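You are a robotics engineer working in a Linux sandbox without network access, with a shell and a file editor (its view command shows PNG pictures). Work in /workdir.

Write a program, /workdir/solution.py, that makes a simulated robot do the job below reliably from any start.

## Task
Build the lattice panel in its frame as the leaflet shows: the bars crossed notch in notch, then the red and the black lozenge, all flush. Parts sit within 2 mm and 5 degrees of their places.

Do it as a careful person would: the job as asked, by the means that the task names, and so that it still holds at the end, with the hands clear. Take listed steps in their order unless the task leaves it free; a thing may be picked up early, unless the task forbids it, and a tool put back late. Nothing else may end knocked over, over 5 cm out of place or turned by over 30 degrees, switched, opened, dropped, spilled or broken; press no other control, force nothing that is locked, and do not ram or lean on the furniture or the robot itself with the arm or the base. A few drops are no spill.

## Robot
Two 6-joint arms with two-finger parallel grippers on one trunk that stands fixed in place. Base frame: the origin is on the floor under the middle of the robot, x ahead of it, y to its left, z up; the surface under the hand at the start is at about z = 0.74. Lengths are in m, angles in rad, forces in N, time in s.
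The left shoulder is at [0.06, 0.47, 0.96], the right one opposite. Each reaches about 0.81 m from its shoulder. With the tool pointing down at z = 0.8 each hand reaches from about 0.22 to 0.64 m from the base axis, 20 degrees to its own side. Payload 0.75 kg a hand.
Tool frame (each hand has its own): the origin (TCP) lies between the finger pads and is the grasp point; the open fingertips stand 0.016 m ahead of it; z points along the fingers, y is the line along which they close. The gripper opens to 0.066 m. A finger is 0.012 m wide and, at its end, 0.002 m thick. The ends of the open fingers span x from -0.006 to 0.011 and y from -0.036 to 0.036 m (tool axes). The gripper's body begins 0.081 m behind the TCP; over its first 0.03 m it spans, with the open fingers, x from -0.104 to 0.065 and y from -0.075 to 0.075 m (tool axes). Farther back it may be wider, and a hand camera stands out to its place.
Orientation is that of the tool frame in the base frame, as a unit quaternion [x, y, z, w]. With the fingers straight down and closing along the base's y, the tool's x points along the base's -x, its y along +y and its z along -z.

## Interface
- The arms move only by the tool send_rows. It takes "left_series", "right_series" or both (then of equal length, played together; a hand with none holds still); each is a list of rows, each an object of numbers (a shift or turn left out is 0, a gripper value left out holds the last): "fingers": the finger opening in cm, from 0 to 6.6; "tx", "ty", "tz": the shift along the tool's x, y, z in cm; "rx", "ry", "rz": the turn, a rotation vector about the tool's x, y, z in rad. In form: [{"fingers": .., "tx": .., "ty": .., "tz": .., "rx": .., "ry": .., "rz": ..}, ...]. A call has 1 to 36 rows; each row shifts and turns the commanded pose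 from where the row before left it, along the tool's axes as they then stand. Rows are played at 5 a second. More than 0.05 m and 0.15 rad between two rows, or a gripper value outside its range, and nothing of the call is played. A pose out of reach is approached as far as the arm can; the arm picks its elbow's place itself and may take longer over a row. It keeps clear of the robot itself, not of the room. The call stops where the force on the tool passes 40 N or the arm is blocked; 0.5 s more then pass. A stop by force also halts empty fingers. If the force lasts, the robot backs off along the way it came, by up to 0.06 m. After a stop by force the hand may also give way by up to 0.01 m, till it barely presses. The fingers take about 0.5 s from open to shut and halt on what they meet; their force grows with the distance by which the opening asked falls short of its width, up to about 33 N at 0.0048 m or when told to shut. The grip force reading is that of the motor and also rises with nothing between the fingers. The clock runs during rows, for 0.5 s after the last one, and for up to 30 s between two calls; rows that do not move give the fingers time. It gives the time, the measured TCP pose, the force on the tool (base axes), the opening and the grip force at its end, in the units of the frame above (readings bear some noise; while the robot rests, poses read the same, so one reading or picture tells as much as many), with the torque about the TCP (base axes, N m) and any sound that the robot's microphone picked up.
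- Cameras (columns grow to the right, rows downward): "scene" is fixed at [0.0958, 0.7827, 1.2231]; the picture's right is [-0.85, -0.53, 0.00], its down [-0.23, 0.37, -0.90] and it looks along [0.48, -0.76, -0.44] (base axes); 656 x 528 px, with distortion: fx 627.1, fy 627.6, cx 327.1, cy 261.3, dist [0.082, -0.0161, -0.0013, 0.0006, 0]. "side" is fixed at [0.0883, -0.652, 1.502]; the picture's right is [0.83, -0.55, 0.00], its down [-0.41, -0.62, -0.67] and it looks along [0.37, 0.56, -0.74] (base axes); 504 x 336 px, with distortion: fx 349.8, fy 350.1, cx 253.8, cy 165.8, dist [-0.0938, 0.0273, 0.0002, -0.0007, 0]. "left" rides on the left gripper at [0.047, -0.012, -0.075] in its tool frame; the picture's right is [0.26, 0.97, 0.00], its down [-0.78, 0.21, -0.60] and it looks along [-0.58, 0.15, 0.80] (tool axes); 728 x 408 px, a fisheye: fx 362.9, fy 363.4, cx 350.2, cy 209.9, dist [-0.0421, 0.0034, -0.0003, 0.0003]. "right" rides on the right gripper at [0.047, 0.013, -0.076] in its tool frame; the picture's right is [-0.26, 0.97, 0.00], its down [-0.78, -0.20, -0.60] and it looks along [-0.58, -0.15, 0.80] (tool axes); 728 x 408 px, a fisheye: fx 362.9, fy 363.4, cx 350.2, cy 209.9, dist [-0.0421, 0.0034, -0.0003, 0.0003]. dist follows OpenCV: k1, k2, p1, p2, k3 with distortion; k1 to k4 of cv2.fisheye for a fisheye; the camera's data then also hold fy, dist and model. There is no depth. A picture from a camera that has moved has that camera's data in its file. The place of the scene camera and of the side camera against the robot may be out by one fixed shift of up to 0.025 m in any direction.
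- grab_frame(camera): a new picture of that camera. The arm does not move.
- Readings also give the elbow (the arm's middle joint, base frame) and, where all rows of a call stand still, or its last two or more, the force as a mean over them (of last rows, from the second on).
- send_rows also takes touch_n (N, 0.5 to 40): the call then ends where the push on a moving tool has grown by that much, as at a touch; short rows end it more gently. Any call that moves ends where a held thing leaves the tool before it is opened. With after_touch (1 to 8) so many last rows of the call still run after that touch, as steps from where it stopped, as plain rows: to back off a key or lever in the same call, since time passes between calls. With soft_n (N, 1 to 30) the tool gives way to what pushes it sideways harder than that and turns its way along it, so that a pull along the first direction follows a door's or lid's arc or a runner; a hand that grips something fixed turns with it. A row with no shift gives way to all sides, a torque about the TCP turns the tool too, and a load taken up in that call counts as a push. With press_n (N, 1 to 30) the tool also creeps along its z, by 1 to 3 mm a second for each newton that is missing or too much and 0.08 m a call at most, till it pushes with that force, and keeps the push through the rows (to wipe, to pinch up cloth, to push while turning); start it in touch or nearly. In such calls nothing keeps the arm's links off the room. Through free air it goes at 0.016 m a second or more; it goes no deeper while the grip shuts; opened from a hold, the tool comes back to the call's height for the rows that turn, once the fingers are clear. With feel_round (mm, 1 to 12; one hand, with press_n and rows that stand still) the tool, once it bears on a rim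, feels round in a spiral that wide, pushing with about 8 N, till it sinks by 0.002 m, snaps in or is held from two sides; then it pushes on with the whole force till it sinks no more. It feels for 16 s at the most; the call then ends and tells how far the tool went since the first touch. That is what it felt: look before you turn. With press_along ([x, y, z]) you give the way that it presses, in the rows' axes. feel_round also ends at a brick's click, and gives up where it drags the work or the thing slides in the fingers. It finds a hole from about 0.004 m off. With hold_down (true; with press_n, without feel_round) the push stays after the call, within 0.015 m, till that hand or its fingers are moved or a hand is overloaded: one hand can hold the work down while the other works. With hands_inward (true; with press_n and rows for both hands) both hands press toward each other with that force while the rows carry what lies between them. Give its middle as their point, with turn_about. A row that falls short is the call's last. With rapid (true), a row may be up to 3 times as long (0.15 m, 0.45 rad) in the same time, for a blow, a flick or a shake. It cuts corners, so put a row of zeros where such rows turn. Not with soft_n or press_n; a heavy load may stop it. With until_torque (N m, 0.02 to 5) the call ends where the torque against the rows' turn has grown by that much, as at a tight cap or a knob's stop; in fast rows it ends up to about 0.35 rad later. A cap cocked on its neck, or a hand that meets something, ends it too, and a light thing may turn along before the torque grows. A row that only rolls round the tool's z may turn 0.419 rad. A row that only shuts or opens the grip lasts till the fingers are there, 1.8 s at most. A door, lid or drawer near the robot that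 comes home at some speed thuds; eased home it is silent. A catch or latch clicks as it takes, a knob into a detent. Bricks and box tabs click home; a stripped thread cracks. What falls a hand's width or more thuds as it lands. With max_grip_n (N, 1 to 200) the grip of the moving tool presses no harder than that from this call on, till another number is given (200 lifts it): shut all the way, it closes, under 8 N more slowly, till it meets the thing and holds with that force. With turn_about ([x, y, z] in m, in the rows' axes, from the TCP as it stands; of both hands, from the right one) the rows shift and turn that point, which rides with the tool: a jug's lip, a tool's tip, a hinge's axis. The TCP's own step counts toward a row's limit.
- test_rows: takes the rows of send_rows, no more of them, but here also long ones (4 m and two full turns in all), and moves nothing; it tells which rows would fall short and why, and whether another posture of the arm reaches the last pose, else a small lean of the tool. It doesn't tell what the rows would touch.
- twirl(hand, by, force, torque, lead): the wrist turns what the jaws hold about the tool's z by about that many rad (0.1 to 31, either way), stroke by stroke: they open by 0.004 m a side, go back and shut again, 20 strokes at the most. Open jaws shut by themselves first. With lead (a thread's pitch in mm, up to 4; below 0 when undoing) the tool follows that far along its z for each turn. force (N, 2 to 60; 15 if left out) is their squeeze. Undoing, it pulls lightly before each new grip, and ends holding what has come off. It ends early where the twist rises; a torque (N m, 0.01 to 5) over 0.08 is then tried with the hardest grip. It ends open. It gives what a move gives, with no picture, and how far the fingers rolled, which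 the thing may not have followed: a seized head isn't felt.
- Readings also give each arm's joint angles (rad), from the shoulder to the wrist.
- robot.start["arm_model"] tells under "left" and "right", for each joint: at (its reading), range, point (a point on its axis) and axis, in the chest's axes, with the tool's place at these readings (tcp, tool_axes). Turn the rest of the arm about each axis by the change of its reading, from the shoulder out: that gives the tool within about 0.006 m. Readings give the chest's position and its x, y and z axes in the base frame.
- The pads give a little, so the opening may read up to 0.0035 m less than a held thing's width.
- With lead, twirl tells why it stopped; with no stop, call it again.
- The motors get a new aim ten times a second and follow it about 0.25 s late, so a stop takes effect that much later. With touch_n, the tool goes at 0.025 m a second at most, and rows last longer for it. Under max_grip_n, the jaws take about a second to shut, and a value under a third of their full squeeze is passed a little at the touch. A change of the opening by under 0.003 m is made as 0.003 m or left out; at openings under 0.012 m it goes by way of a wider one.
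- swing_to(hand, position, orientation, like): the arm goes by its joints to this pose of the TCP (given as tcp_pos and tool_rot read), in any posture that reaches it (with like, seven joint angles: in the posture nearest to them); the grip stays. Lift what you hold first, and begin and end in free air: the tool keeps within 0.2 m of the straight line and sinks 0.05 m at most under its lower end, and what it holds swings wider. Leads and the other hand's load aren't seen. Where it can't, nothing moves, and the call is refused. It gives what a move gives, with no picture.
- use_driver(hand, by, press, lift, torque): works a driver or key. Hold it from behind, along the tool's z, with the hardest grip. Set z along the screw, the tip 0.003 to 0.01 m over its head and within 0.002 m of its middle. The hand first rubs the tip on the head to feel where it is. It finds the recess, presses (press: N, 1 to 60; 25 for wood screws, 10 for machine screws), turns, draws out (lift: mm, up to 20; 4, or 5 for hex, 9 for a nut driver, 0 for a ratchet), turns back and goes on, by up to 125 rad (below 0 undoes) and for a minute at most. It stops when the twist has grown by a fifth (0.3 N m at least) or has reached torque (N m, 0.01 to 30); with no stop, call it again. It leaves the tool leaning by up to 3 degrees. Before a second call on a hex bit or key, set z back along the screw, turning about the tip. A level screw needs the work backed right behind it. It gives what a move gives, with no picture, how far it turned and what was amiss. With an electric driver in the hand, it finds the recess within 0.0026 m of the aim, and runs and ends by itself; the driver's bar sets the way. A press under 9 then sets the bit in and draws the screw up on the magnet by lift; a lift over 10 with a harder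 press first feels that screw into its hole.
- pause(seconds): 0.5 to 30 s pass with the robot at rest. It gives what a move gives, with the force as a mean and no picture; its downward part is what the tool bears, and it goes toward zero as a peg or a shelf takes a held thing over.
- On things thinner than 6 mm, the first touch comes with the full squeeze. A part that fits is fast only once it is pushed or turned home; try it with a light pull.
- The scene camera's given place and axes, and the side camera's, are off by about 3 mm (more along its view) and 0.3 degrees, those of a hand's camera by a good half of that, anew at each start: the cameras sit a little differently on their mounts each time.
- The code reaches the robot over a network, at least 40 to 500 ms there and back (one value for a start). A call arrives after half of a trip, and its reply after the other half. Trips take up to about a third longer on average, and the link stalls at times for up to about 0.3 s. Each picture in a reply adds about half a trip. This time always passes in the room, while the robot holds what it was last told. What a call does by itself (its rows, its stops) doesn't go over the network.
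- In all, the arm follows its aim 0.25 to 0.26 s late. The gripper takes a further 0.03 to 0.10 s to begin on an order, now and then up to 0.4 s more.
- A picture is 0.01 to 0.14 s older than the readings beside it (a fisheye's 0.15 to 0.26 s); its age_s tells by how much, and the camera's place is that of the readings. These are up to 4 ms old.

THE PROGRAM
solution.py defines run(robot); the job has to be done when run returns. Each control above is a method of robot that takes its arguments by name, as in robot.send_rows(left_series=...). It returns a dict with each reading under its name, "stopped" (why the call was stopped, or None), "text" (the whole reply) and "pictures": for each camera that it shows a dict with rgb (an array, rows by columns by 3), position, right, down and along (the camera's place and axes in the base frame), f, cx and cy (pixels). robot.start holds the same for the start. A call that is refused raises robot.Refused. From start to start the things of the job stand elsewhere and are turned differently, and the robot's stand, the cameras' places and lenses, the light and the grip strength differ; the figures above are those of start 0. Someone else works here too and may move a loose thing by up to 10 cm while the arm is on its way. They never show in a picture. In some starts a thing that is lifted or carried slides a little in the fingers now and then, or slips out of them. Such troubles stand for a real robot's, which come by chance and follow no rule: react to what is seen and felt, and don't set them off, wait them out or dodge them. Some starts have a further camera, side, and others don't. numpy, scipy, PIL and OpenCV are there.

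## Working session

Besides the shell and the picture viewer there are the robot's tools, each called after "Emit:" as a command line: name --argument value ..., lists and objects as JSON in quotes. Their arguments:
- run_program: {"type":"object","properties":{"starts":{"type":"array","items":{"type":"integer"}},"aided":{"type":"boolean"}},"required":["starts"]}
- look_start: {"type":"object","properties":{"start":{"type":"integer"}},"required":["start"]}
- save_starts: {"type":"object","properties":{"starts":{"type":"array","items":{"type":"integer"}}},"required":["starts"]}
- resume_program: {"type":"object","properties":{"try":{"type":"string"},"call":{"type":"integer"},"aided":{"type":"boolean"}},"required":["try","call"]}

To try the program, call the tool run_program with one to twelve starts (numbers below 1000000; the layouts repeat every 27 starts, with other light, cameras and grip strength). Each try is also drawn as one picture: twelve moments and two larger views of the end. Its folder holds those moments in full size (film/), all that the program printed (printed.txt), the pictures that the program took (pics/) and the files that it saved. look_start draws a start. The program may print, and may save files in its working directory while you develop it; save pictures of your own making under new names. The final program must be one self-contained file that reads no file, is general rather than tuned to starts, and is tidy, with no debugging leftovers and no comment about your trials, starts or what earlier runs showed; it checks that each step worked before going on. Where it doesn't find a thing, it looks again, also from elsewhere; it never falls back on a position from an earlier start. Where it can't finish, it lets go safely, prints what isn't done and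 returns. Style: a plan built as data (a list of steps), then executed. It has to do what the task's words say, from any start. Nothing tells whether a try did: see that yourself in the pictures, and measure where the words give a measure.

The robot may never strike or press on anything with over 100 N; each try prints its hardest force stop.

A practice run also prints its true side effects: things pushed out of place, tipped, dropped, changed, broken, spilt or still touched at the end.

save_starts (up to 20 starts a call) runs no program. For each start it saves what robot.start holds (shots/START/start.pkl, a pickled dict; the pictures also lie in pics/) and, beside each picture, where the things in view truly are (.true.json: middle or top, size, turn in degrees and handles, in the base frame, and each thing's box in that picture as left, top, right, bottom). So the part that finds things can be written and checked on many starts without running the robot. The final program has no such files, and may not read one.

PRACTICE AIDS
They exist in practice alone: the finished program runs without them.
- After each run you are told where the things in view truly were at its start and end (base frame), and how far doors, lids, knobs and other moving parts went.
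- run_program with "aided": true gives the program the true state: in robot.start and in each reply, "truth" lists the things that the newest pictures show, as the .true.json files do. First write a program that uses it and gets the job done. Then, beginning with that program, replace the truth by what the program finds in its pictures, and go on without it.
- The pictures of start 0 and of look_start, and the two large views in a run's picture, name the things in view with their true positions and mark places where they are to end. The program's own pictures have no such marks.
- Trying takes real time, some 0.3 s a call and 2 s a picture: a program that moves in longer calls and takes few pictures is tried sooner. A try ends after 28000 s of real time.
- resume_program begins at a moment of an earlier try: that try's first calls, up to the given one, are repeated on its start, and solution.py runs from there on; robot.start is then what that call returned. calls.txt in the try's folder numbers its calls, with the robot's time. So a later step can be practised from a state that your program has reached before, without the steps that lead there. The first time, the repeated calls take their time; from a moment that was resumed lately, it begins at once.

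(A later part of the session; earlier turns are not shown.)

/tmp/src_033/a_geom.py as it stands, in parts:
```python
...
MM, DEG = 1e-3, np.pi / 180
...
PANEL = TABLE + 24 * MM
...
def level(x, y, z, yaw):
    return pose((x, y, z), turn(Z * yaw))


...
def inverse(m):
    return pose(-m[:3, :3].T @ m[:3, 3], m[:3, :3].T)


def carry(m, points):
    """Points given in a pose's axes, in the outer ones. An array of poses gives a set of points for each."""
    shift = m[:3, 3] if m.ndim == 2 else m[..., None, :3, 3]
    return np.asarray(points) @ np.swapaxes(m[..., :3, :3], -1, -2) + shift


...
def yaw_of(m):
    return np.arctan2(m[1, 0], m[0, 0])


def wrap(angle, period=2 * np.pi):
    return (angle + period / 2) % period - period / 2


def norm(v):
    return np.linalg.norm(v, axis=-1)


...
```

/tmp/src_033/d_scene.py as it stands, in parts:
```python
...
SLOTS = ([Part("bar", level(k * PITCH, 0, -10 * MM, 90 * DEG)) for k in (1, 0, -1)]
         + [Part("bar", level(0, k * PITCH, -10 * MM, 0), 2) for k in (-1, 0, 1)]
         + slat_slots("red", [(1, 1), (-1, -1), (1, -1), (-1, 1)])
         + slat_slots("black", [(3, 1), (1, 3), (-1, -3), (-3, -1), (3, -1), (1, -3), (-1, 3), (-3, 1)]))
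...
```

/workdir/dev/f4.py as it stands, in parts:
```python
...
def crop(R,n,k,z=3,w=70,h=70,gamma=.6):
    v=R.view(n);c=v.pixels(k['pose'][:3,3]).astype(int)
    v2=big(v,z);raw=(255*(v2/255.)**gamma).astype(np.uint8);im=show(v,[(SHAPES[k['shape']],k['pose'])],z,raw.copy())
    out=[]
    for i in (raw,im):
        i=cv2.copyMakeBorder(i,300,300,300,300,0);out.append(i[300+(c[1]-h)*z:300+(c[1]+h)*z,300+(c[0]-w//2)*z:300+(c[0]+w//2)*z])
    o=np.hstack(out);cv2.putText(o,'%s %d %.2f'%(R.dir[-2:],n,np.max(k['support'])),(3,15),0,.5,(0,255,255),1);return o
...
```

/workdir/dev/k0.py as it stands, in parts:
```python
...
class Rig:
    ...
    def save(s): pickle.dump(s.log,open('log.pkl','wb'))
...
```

View /workdir/v/e1.png

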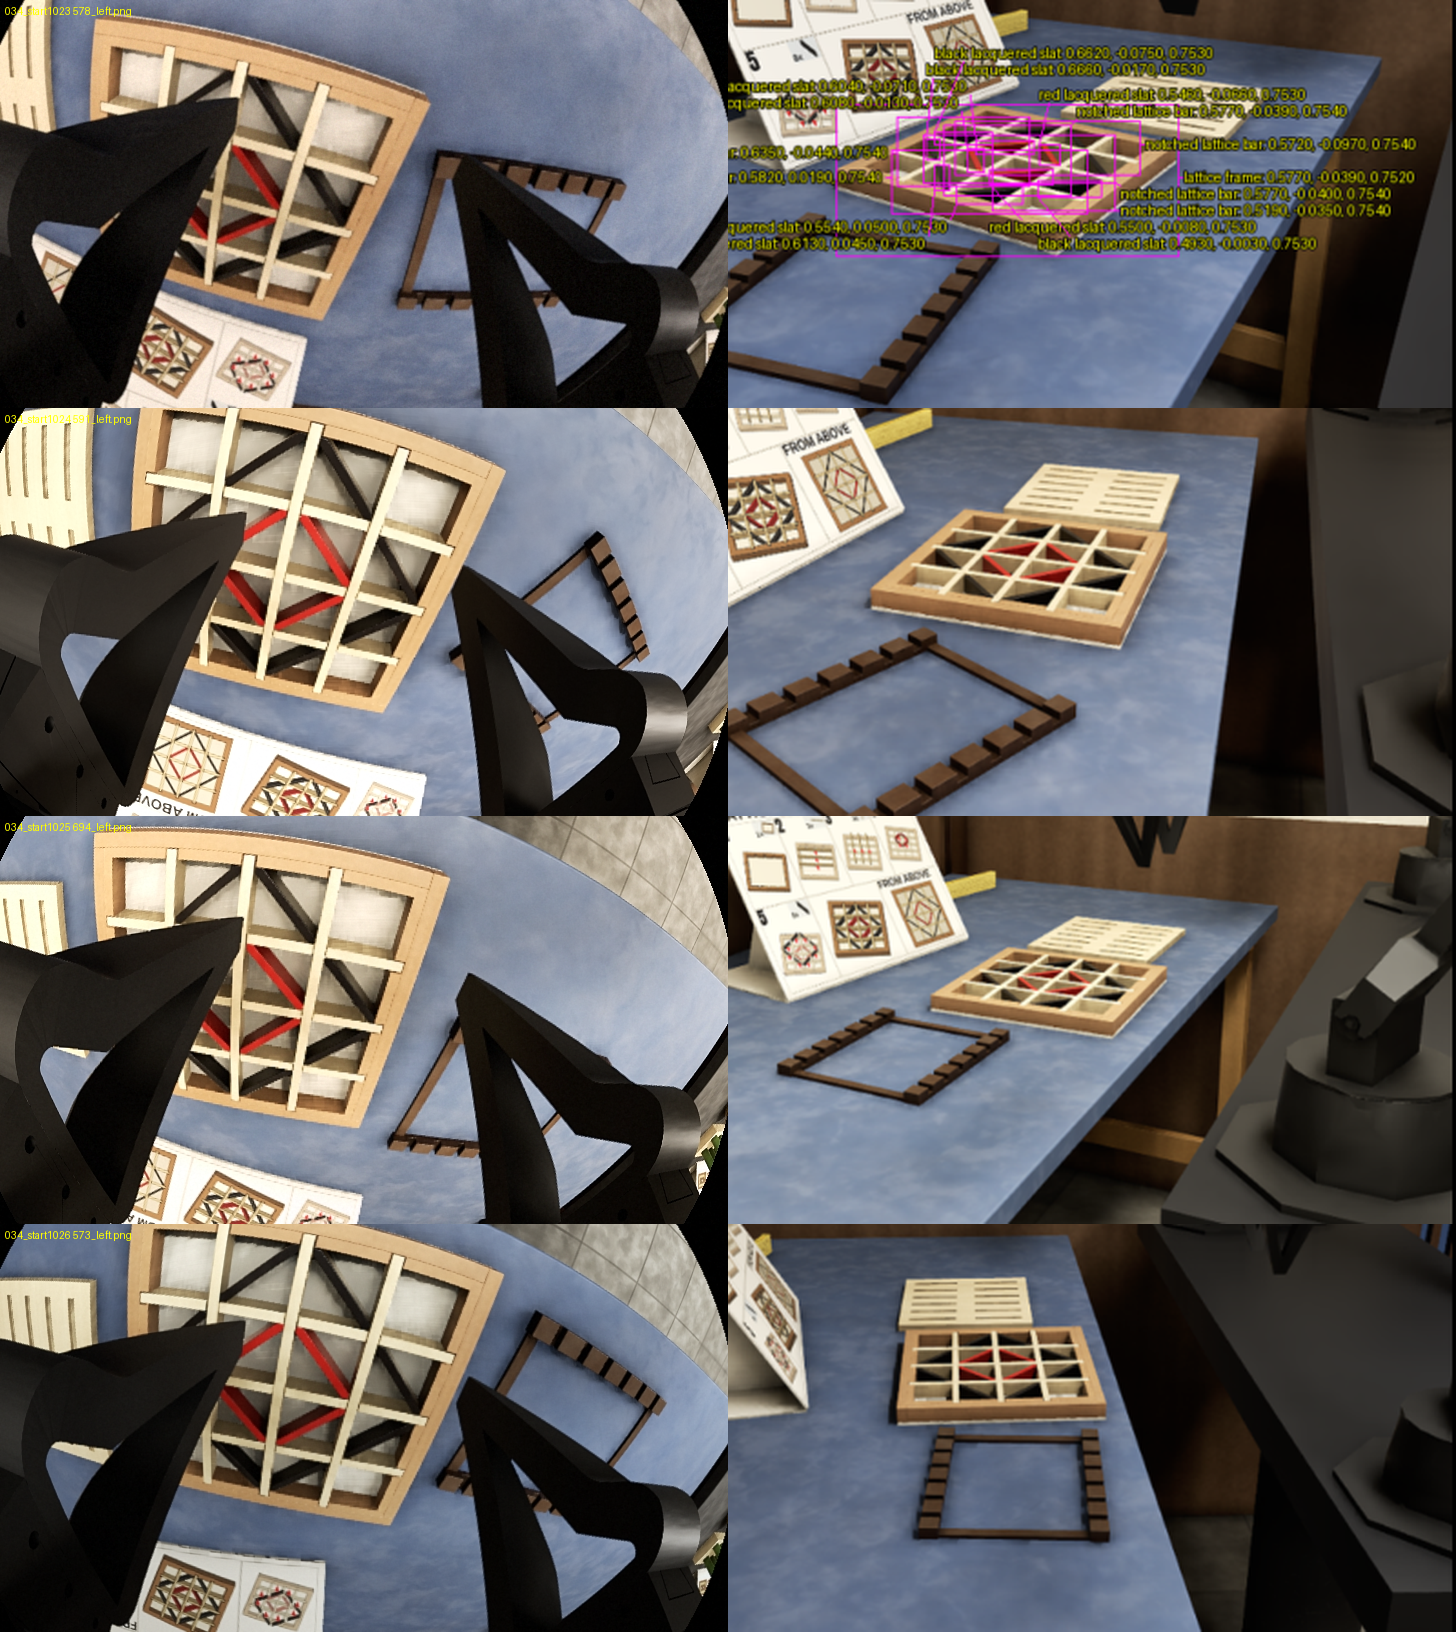

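View /workdir/v/e2.png

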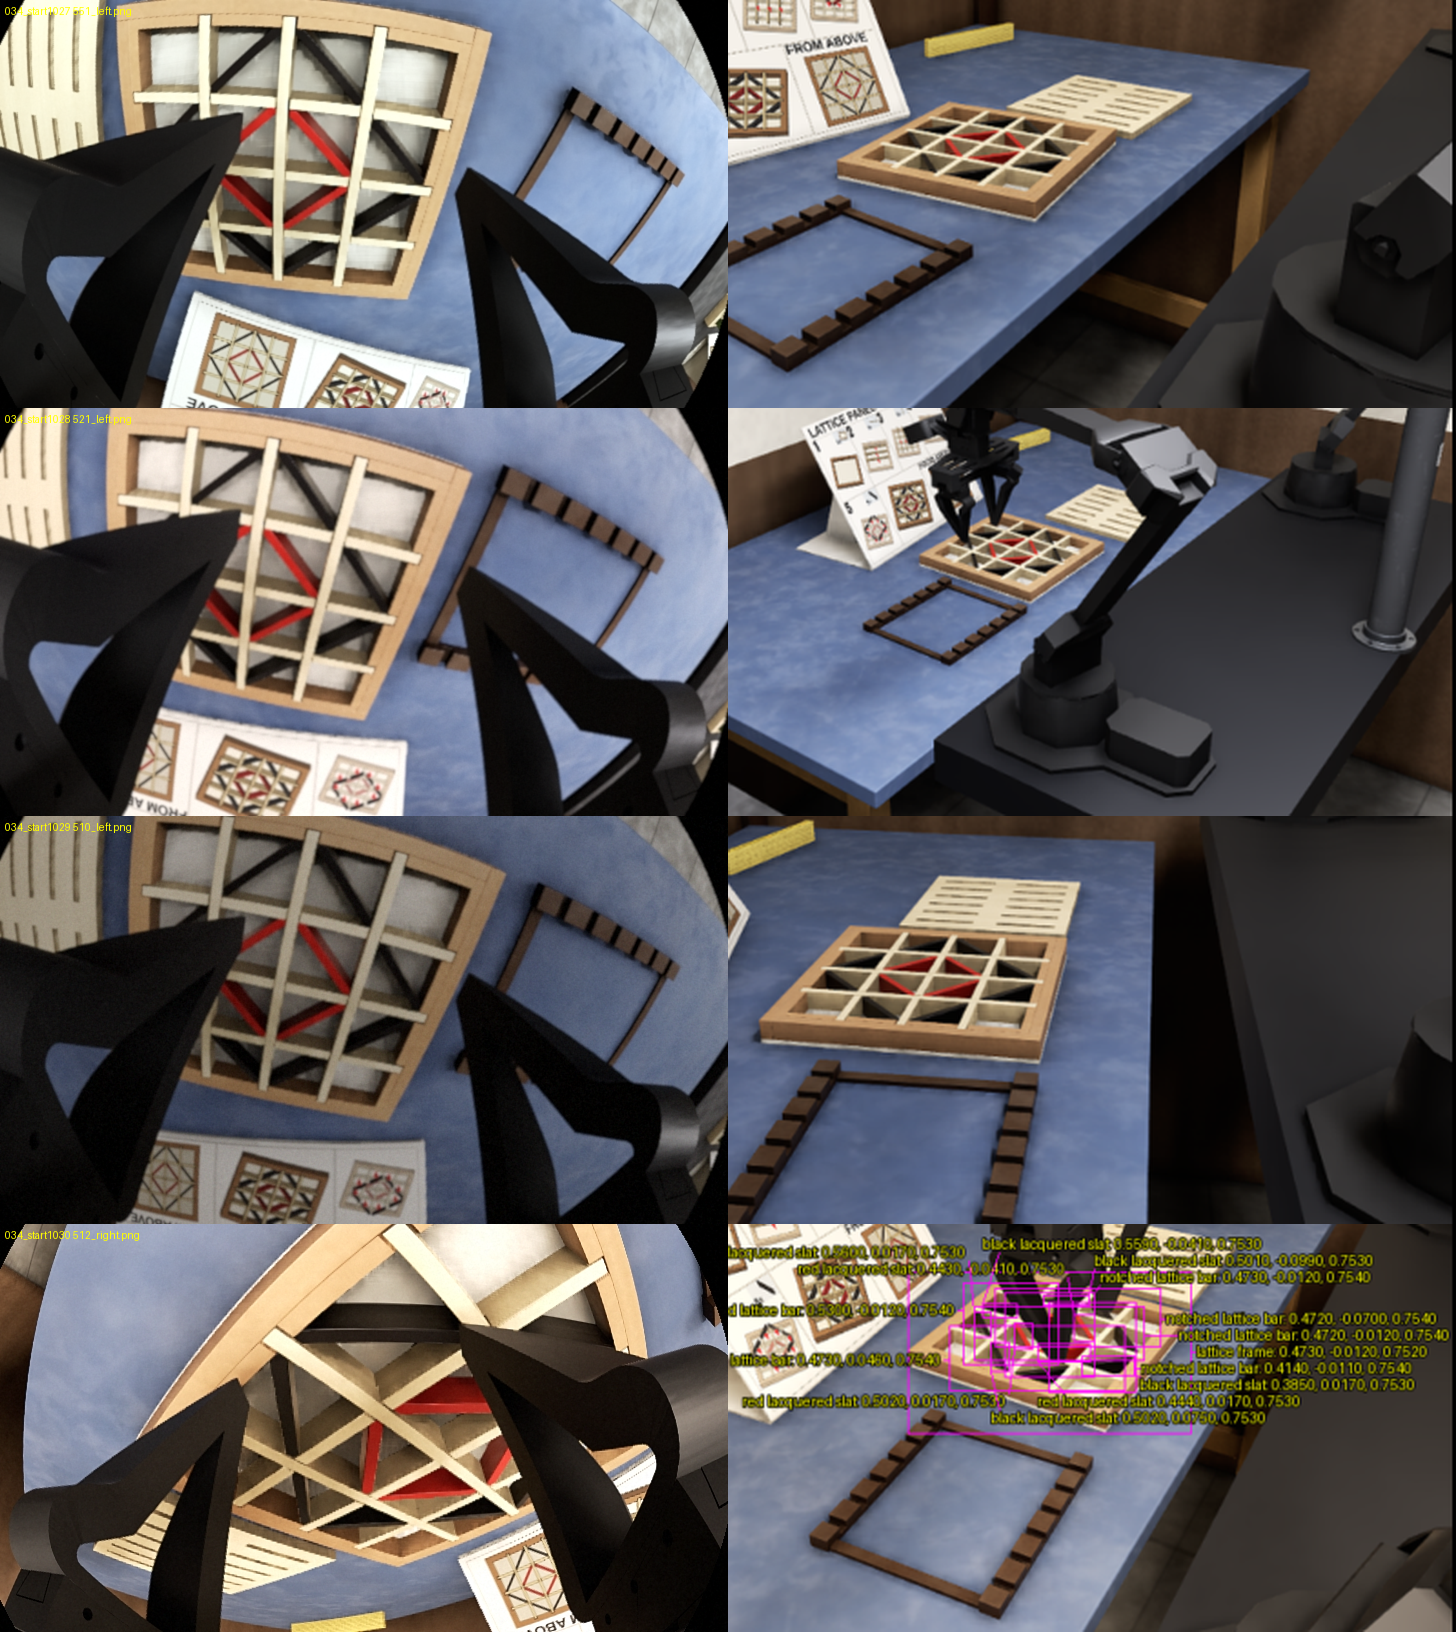

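View /workdir/v/e3.png

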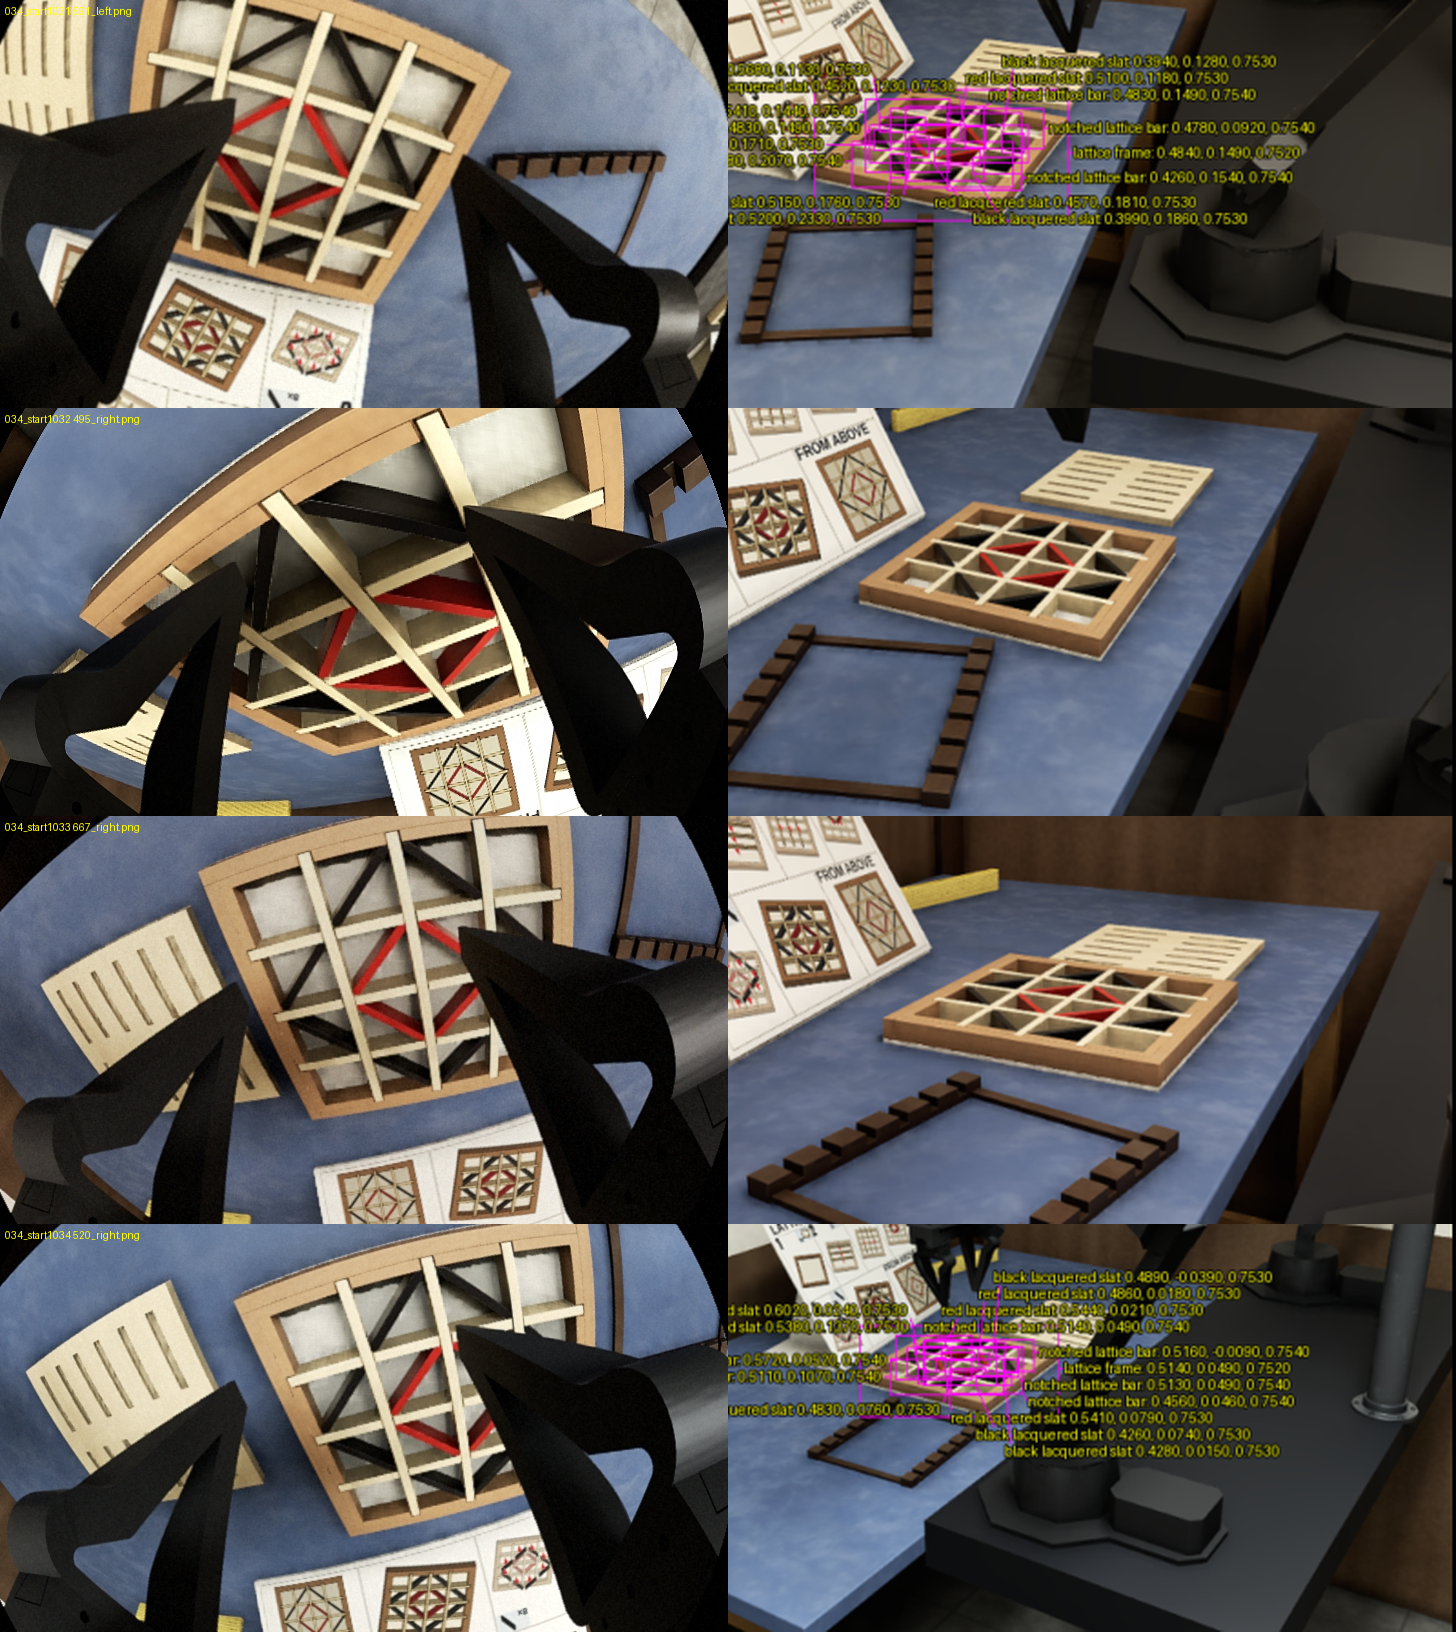

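```bash
cd /workdir && head -c 1500 runs/034_start1025/calls.txt; echo; for s in 1023 1025 1026 1033; do echo == $s; cat runs/034_start$s/printed.txt; done; grep -il -E "thud|left the tool|slip" runs/034*/calls.txt; grep -ihE "thud|left the|slip|stopp" runs/034*/calls.txt | cut -c1-200 | head -20
cat > dev/tt.py <<'EOF'
from lib import *
E={1023:((.577,-.039,-95),"b .577 -.04 .754 -5;b .582 .019 .754 -5;b .572 -.097 .754 -5;b .635 -.044 .754 -95;b .577 -.039 .754 -95;b .519 -.035 .754 -95;r .608 -.013 .753 131;r .55 -.008 .753 40;r .546 -.066 .753 130;r .604 -.071 .753 41;k .554 .05 .753 40;k .493 -.003 .753 -140;k .613 .045 .753 130;k .666 -.017 .753 131;k .662 -.075 .753 -140"),
1030:((.473,-.012,-90),"b .472 -.07 .754 180;b .473 .046 .754 0;b .472 -.012 .754 0;b .414 -.011 .754 -90;b .473 -.012 .754 -91;b .53 -.012 .754 -90;r .444 .017 .753 44;r .443 -.041 .753 -46;r .501 -.041 .753 -135;r .502 .017 .753 -45;k .502 .075 .753 134;k .385 .017 .753 44;k .501 -.099 .753 45;k .56 .017 .753 135;k .559 -.041 .753 44"),
1031:((.484,.149,-95),"b .478 .092 .754 -5;b .483 .149 .754 -5;b .488 .207 .754 -5;b .541 .144 .754 -95;b .483 .149 .754 -95;b .426 .154 .754 -95;r .457 .181 .753 40;r .452 .123 .753 -50;r .51 .118 .753 -139;r .515 .176 .753 130;k .568 .113 .753 40;k .399 .186 .753 -140;k .572 .171 .753 -50;k .394 .128 .753 130;k .52 .233 .753 130"),
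1034:((.514,.049,-87),"b .513 .049 .754 3;b .511 .107 .754 3;b .516 -.009 .754 3;b .514 .049 .754 93;b .456 .046 .754 93;b .572 .052 .754 -87;r .483 .076 .753 -132;r .544 .021 .753 48;r .541 .079 .753 -42;r .486 .018 .753 -42;k .489 -.039 .753 -43;k .426 .074 .753 48;k .538 .137 .753 -42;k .428 .015 .753 138;k .602 .024 .753 -132")}
K={'b':'bar','r':'red','k':'black'}
for s,(f,t) in E.items():
    F=level(f[0],f[1],PANEL,(f[2]+90)*DEG);out=[]
    for row in t.split(';'):
        k,x,y,z,a=row.split();p=carry(inverse(F),np.array([x,y,z],float))
        e=min((norm(p-q.place[:3,3])/MM,abs(wrap(float(a)*DEG-yaw_of(F)-yaw_of(q.place),np.pi))/DEG) for q in SLOTS if q.kind==K[k] and abs(wrap(float(a)*DEG-yaw_of(F)-yaw_of(q.place),np.pi))<.3)
        out.append(e)
    print(s,len(out),np.max(out,0).round(1))
EOF
./r dev/tt.py
```

```text
1 2.1 s swing_to
2 4.0 s swing_to
3 5.4 s send_rows
4 5.4 s grab_frame
5 7.5 s send_rows
6 7.5 s grab_frame
7 9.3 s send_rows
8 9.4 s grab_frame
9 12.0 s send_rows
10 12.1 s grab_frame
11 13.7 s send_rows
12 13.8 s grab_frame
13 15.8 s send_rows
14 15.9 s grab_frame
15 18.9 s send_rows
16 19.0 s grab_frame
17 21.6 s send_rows
18 21.7 s grab_frame
19 24.3 s send_rows
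20 24.4 s grab_frame
21 27.0 s send_rows
22 27.1 s grab_frame
23 30.9 s send_rows
24 32.2 s send_rows
25 32.3 s grab_frame
26 34.3 s send_rows
27 34.4 s grab_frame
28 36.2 s send_rows
29 36.2 s grab_frame
30 38.9 s send_rows
31 38.9 s grab_frame
32 40.5 s send_rows
33 40.6 s grab_frame
34 42.6 s send_rows
35 42.7 s grab_frame
36 45.9 s send_rows
37 46.0 s grab_frame
38 48.6 s send_rows
39 48.7 s grab_frame
40 51.5 s send_rows
41 51.6 s grab_frame
42 54.2 s send_rows
43 54.2 s grab_frame
44 77.9 s send_rows
45 81.7 s send_rows
46 81.7 s grab_frame
47 83.5 s send_rows
48 85.2 s send_rows
49 86.2 s send_rows
50 90.8 s send_rows
51 91.9 s send_rows
52 92.9 s send_rows
53 93.8 s send_rows
54 95.4 s send_rows
55 99.6 s send_rows
56 99.7 s grab_frame
57 102.4 s send_rows
58 102.5 s grab_frame
59 105.6 s send_rows
60 107.3 s send_rows
61 108.3 s send_rows
62 111.3 s send_rows
63 111.3 s grab_frame
64 115.2 s send_rows
65 115.2 s grab_frame
66 118.0 s send_rows
67 119.7 s send_rows
68 121.3 s send_rows
69 122.8 s send_rows
70 123.9 s send_rows
71 124.9 s send_rows
72 126.7 s send_rows
73 131.2 s send_rows
74 131.3 s grab_f
== 1023
bring the frame within reach: the frame is not where it was
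The panel is built.
== 1025
fit upper bar 1: the right hand has no proper hold of the bar
The panel is built.
== 1026
fit black slat 2: a black slat is not where it was
The panel is built.
== 1033
bring the frame within reach: the hand missed the frame's rail
fit black slat 7: the black slat does not sit flush
The panel is built.
1023 15 [1.8 1. ]
1030 15 [1.4 1. ]
1031 15 [1.5 1. ]
1034 15 [1. 1.]Traceback (most recent call last):
  File "/workdir/dev/tt.py", line 1, in <module>
    from lib import *
  File "/workdir/lib.py", line 3, in <module>
    from tt import truth
ImportError: cannot import name 'truth' from 'tt' (/workdir/dev/tt.py)
```

```bash
cd /workdir && mv dev/tt.py dev/endtruth.py && rm -rf dev/__pycache__ && cat > dev/trs.py <<'EOF'
import sys, glob, os, re
from PIL import Image, ImageDraw
# pictures before each look_again (a long alternation of moves and pictures) of an unrecorded run
def surveys(d):
    calls=[l.split() for l in open(d+'/calls.txt')]
    s=''.join('g' if c[-1]=='grab_frame' else 'w' if c[-1]=='swing_to' else 's' for c in calls)
    return [m.start()+1 for m in re.finditer('w[s]?w',s)][1:], calls
if __name__=='__main__':
    for d in sorted(glob.glob('runs/'+sys.argv[1])):
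        at,calls=surveys(d)
        pics=sorted([f for f in glob.glob(d+'/pics/*.png')],key=lambda f:int(os.path.basename(f).split('_')[0]))
        grabs=[int(c[0]) for c in calls if c[-1]=='grab_frame']
        if at: print(d,at,[calls[a-1][1] for a in at],len(grabs),len(pics),[os.path.basename(p) for p in pics[:8]])
EOF
python3 dev/trs.py '034*'
```

```text
runs/034_start1023 [65] ['113.9'] 125 129 ['000_scene.png', '000_left.png', '000_right.png', '000_side.png', '005_left.png', '007_left.png', '009_left.png', '012_left.png']
runs/034_start1025 [139] ['242.7'] 148 152 ['000_scene.png', '000_left.png', '000_right.png', '000_side.png', '005_left.png', '007_left.png', '009_left.png', '012_left.png']
runs/034_start1026 [301] ['606.0'] 126 130 ['000_scene.png', '000_left.png', '000_right.png', '000_side.png', '005_left.png', '007_left.png', '009_left.png', '012_left.png']
runs/034_start1033 [51, 517] ['91.7', '998.6'] 147 151 ['000_scene.png', '000_left.png', '000_right.png', '000_side.png', '005_left.png', '007_left.png', '009_left.png', '012_left.png']
```

```bash
cd /workdir && cat > dev/trs2.py <<'EOF'
import sys, glob, os
from PIL import Image, ImageDraw
from trs import surveys
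# usage: out.png run:call:offsets ...   (offsets count pictures from the last one before the call)
rows=[]
for spec in sys.argv[2:]:
    run,call,offs=spec.split(':'); d='runs/'+run
    _,calls=surveys(d)
    grabs=[int(c[0]) for c in calls if c[-1]=='grab_frame']
    pics=sorted([f for f in glob.glob(d+'/pics/*.png') if not os.path.basename(f).startswith('000')],key=lambda f:int(os.path.basename(f).split('_')[0]))
    k=sum(g<int(call) for g in grabs)-1
    rows+= [(run,grabs[k+int(o)],int(o),pics[k+int(o)]) for o in offs.split(',')]
W,H=546,306
sheet=Image.new('RGB',(3*W,((len(rows)+2)//3)*H))
for i,(run,g,o,f) in enumerate(rows):
    im=Image.open(f).convert('RGB').resize((W,H),Image.LANCZOS); ImageDraw.Draw(im).text((5,5),f'{run} call {g} ({o}) {os.path.basename(f)}',fill=(255,255,0))
    sheet.paste(im,(i%3*W,i//3*H))
sheet.save(sys.argv[1])
EOF
python3 dev/trs2.py v/t1.png 034_start1025:139:-3,-2,-1,0,1,2,4,5,6,10,11,17; sed -n 118,142p runs/034_start1025/calls.txt | tr '\n' ';'
```

```text
118 210.1 s send_rows;119 210.3 s grab_frame;120 214.4 s send_rows;121 214.5 s grab_frame;122 216.3 s send_rows;123 217.7 s send_rows;124 218.9 s send_rows;125 219.6 s send_rows;126 220.6 s send_rows;127 222.2 s send_rows;128 226.6 s send_rows;129 230.6 s send_rows;130 230.7 s grab_frame;131 232.3 s send_rows;132 232.4 s grab_frame;133 235.5 s send_rows;134 237.2 s send_rows;135 239.0 s send_rows;136 240.0 s send_rows;137 241.0 s send_rows;138 241.9 s send_rows;139 242.7 s swing_to;140 245.3 s send_rows;141 246.1 s swing_to;142 250.1 s send_rows;
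```

View /workdir/v/t1.png

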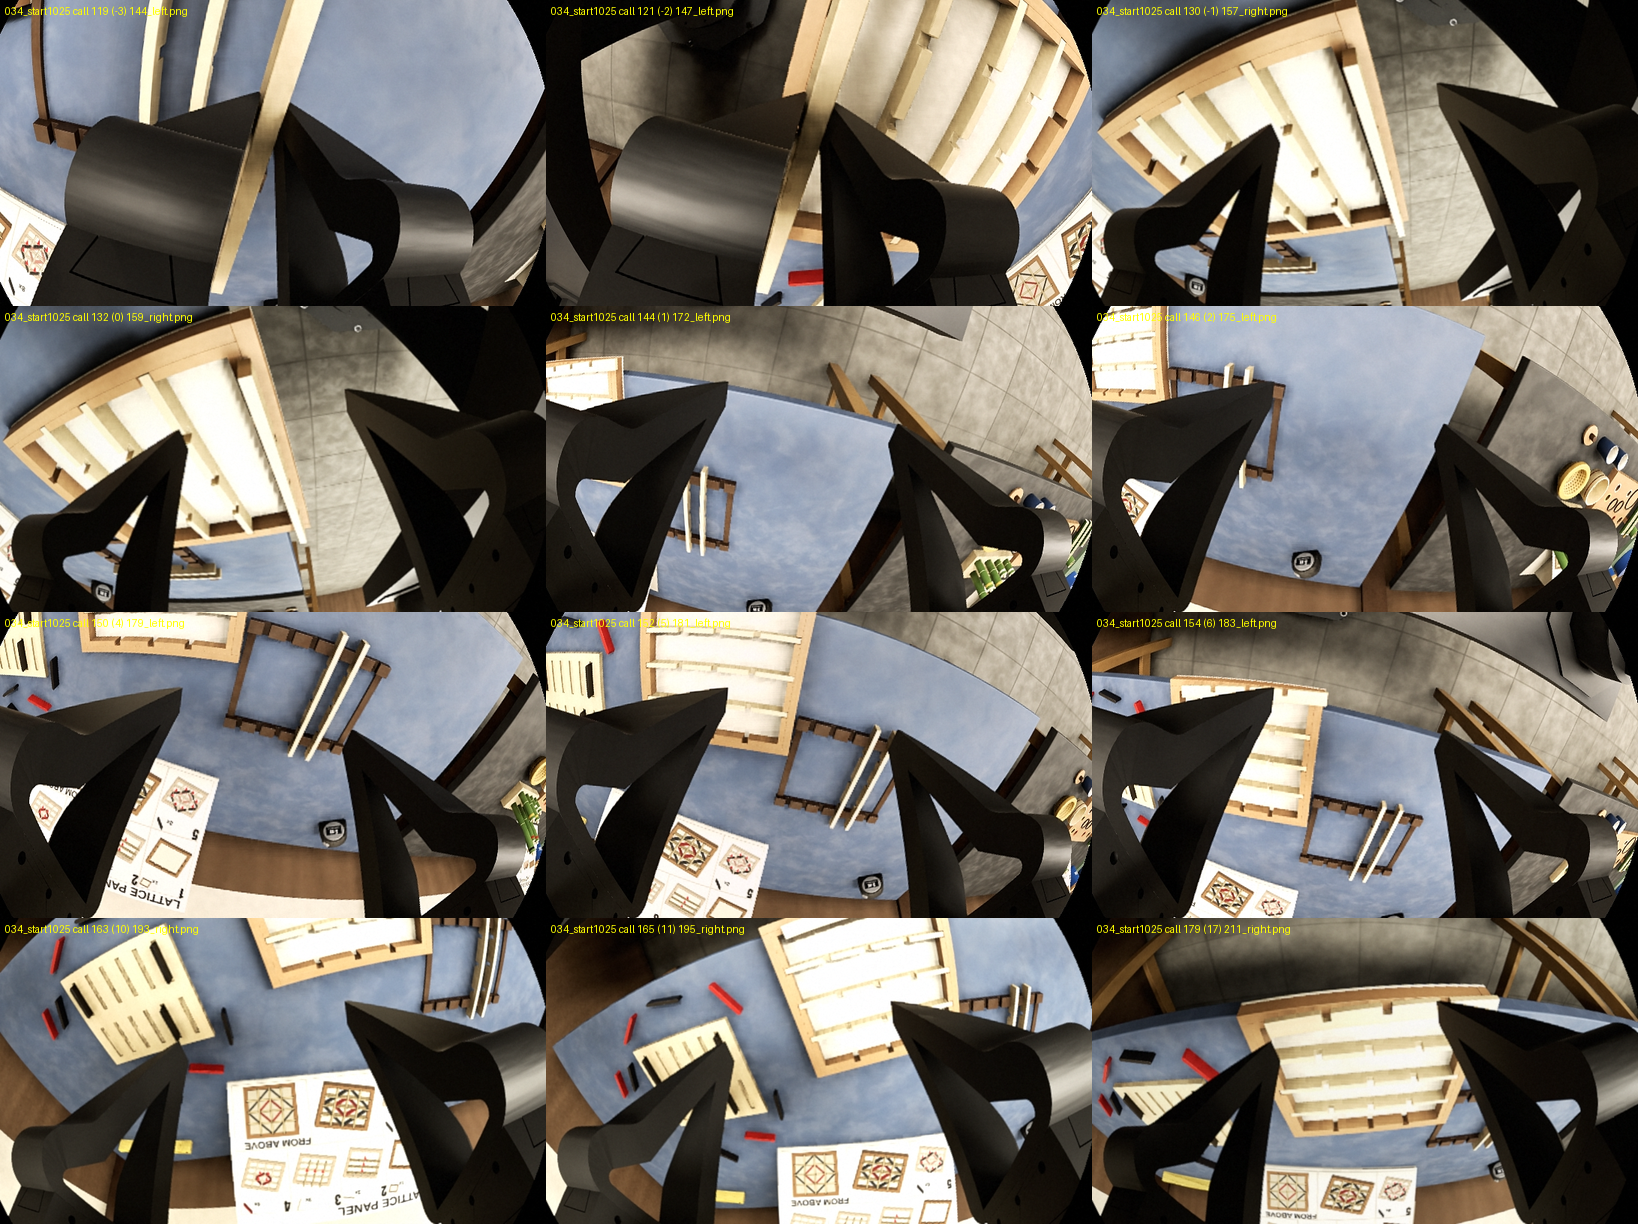

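```bash
cd /workdir && python3 dev/trs2.py v/t1.png 034_start1025:139:17,18,19,20,21,22,23,24,25,26,27,28; python3 -c "
from PIL import Image
a=Image.open('runs/034_start1025/pics/157_right.png').convert('RGB').crop((250,20,480,330)).resize((690,930),Image.LANCZOS)
b=Image.open('runs/034_start1025/pics/159_right.png').convert('RGB').crop((250,20,480,330)).resize((690,930),Image.LANCZOS)
s=Image.new('RGB',(1380,930));s.paste(a,(0,0));s.paste(b,(690,0));s.save('v/t2.png')"
```

```text
(no output)
```

View /workdir/v/t2.png

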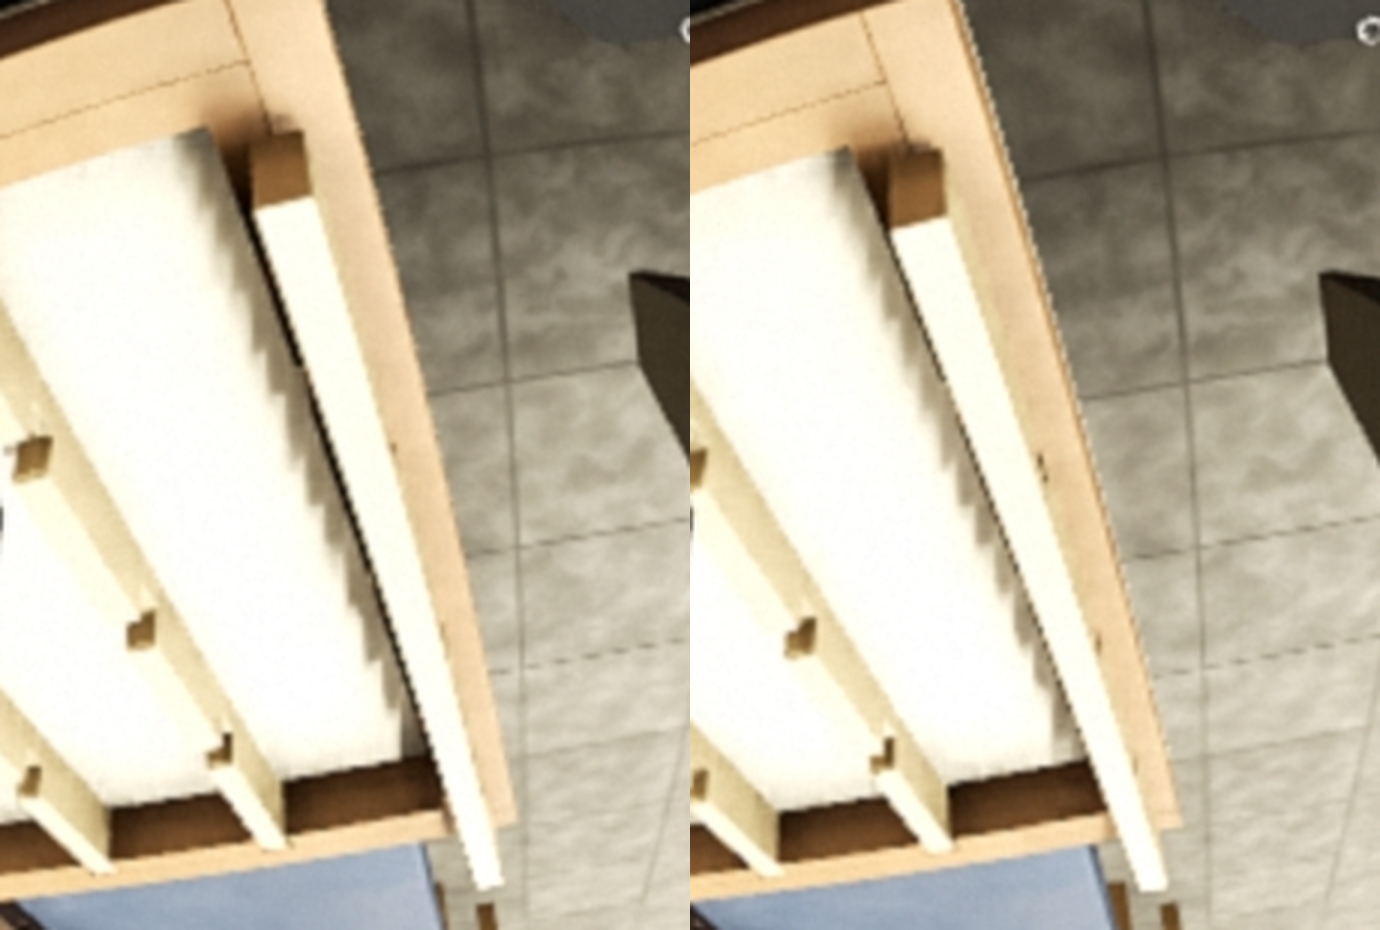

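View /workdir/v/t1.png

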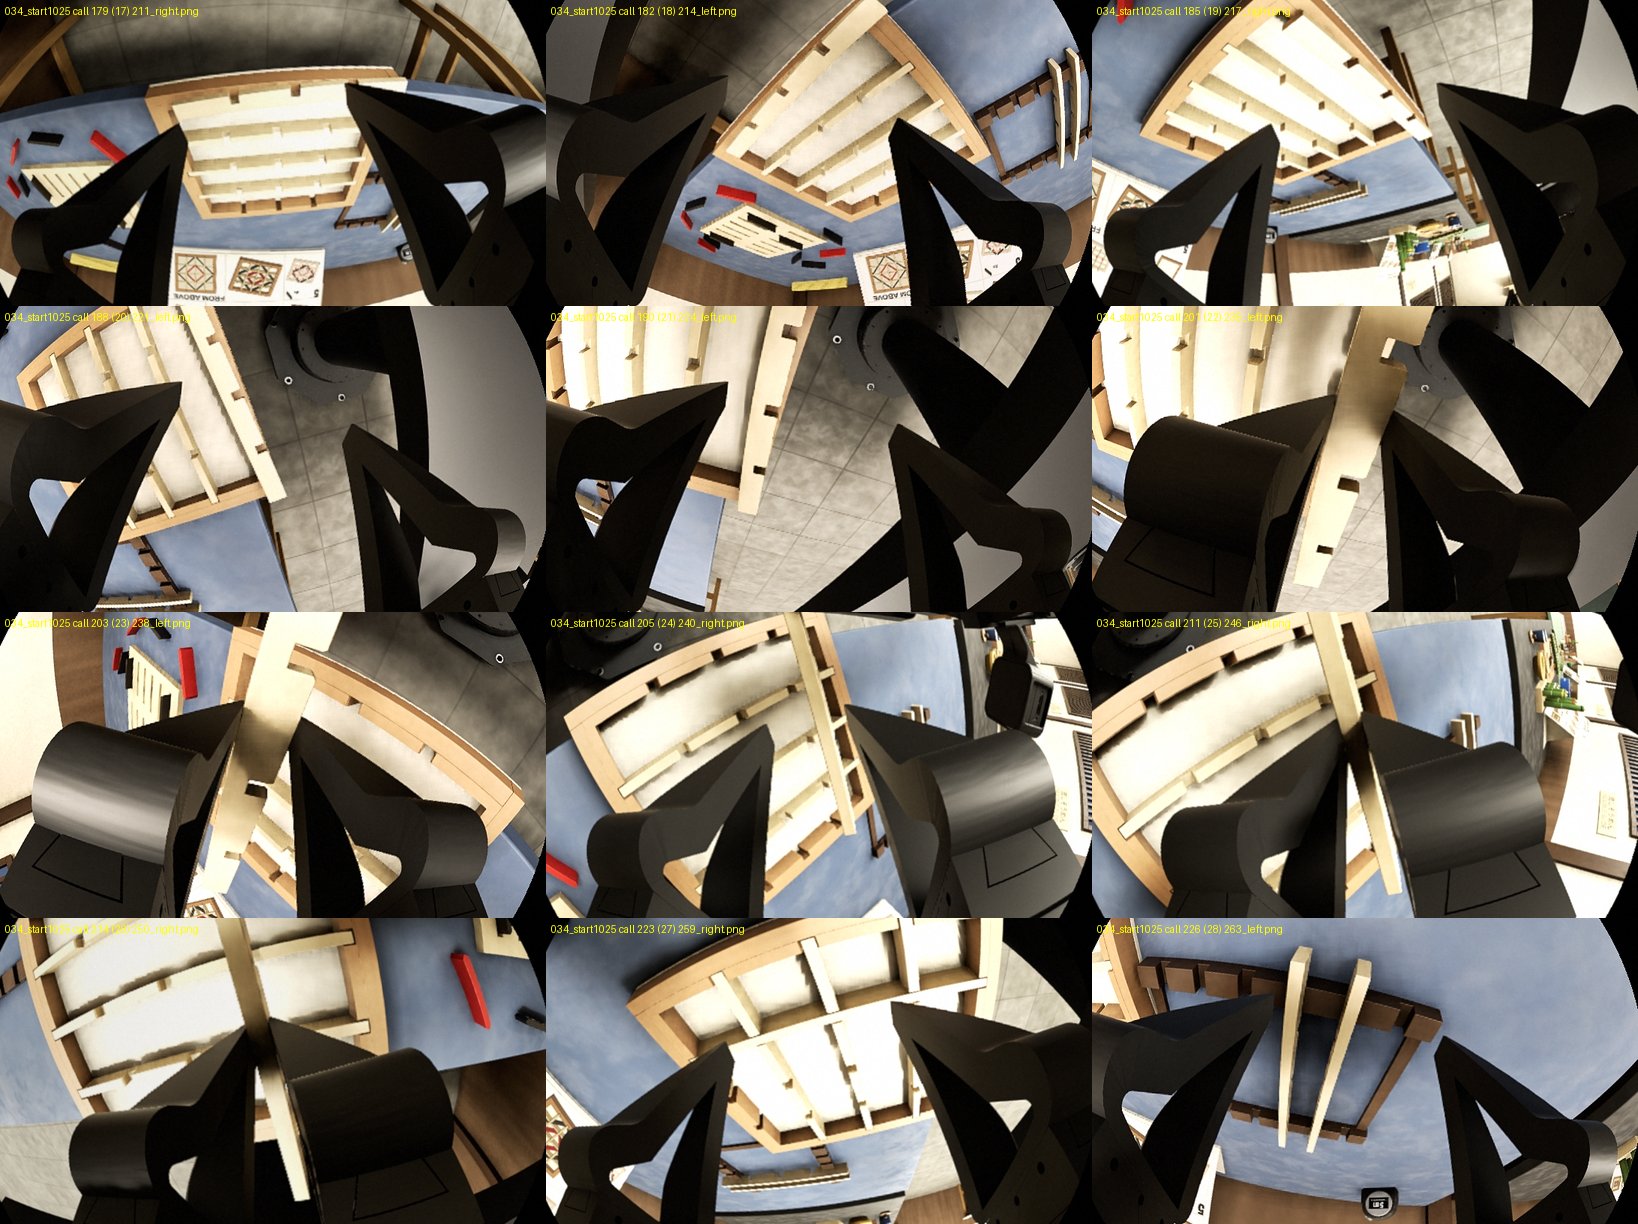

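```bash
cd /workdir && python3 dev/trs2.py v/t1.png 034_start1023:65:-3,-2,-1,0,4,11 034_start1026:301:-1,0,17 034_start1033:51:-1,0,11;  python3 dev/trs2.py v/t2.png 034_start1033:517:-5,-4,-3,-2,-1,0,17,18,19,20,21,22,23,24,25; sed -n 44,66p runs/034_start1023/calls.txt | tr '\n' ';'; echo;  sed -n 42,53p runs/034_start1033/calls.txt | tr '\n' ';'; echo; sed -n 462,519p runs/034_start1033/calls.txt | tr '\n' ';'
```

```text
44 80.5 s send_rows;45 80.7 s grab_frame;46 82.6 s send_rows;47 84.4 s send_rows;48 85.7 s send_rows;49 88.4 s send_rows;50 88.5 s grab_frame;51 90.7 s send_rows;52 90.8 s grab_frame;53 93.0 s send_rows;54 94.5 s send_rows;55 95.7 s send_rows;56 96.6 s send_rows;57 98.5 s send_rows;58 100.2 s send_rows;59 103.9 s send_rows;60 107.8 s send_rows;61 108.0 s grab_frame;62 109.3 s send_rows;63 110.3 s send_rows;64 113.0 s send_rows;65 113.9 s swing_to;66 114.9 s swing_to;
42 63.2 s send_rows;43 63.5 s grab_frame;44 82.3 s send_rows;45 82.5 s grab_frame;46 84.5 s send_rows;47 86.5 s send_rows;48 87.7 s send_rows;49 88.6 s send_rows;50 90.7 s send_rows;51 91.7 s swing_to;52 94.4 s send_rows;53 95.4 s swing_to;
462 896.0 s send_rows;463 898.8 s send_rows;464 899.0 s grab_frame;465 906.0 s send_rows;466 906.2 s grab_frame;467 909.1 s send_rows;468 911.1 s send_rows;469 912.4 s send_rows;470 914.2 s send_rows;471 915.5 s send_rows;472 917.3 s send_rows;473 918.6 s send_rows;474 920.6 s send_rows;475 921.5 s send_rows;476 923.9 s send_rows;477 925.7 s send_rows;478 925.9 s grab_frame;479 928.8 s send_rows;480 930.1 s send_rows;481 931.9 s send_rows;482 933.8 s send_rows;483 936.8 s send_rows;484 939.8 s send_rows;485 941.5 s send_rows;486 944.5 s send_rows;487 947.4 s send_rows;488 948.4 s send_rows;489 950.1 s send_rows;490 952.1 s send_rows;491 957.1 s send_rows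;492 960.6 s send_rows;493 960.9 s grab_frame;494 963.2 s send_rows;495 964.6 s send_rows;496 966.1 s send_rows;497 969.1 s send_rows;498 970.4 s send_rows;499 971.8 s send_rows;500 972.8 s send_rows;501 974.3 s send_rows;502 976.3 s send_rows;503 976.5 s grab_frame;504 978.9 s send_rows;505 980.3 s send_rows;506 981.9 s send_rows;507 984.8 s send_rows;508 986.2 s send_rows;509 987.5 s send_rows;510 988.5 s send_rows;511 990.0 s send_rows;512 992.0 s send_rows;513 992.3 s grab_frame;514 993.7 s send_rows;515 994.8 s send_rows;516 997.6 s send_rows;517 998.6 s swing_to;518 999.6 s swing_to;519 1002.7 s send_rows;
```

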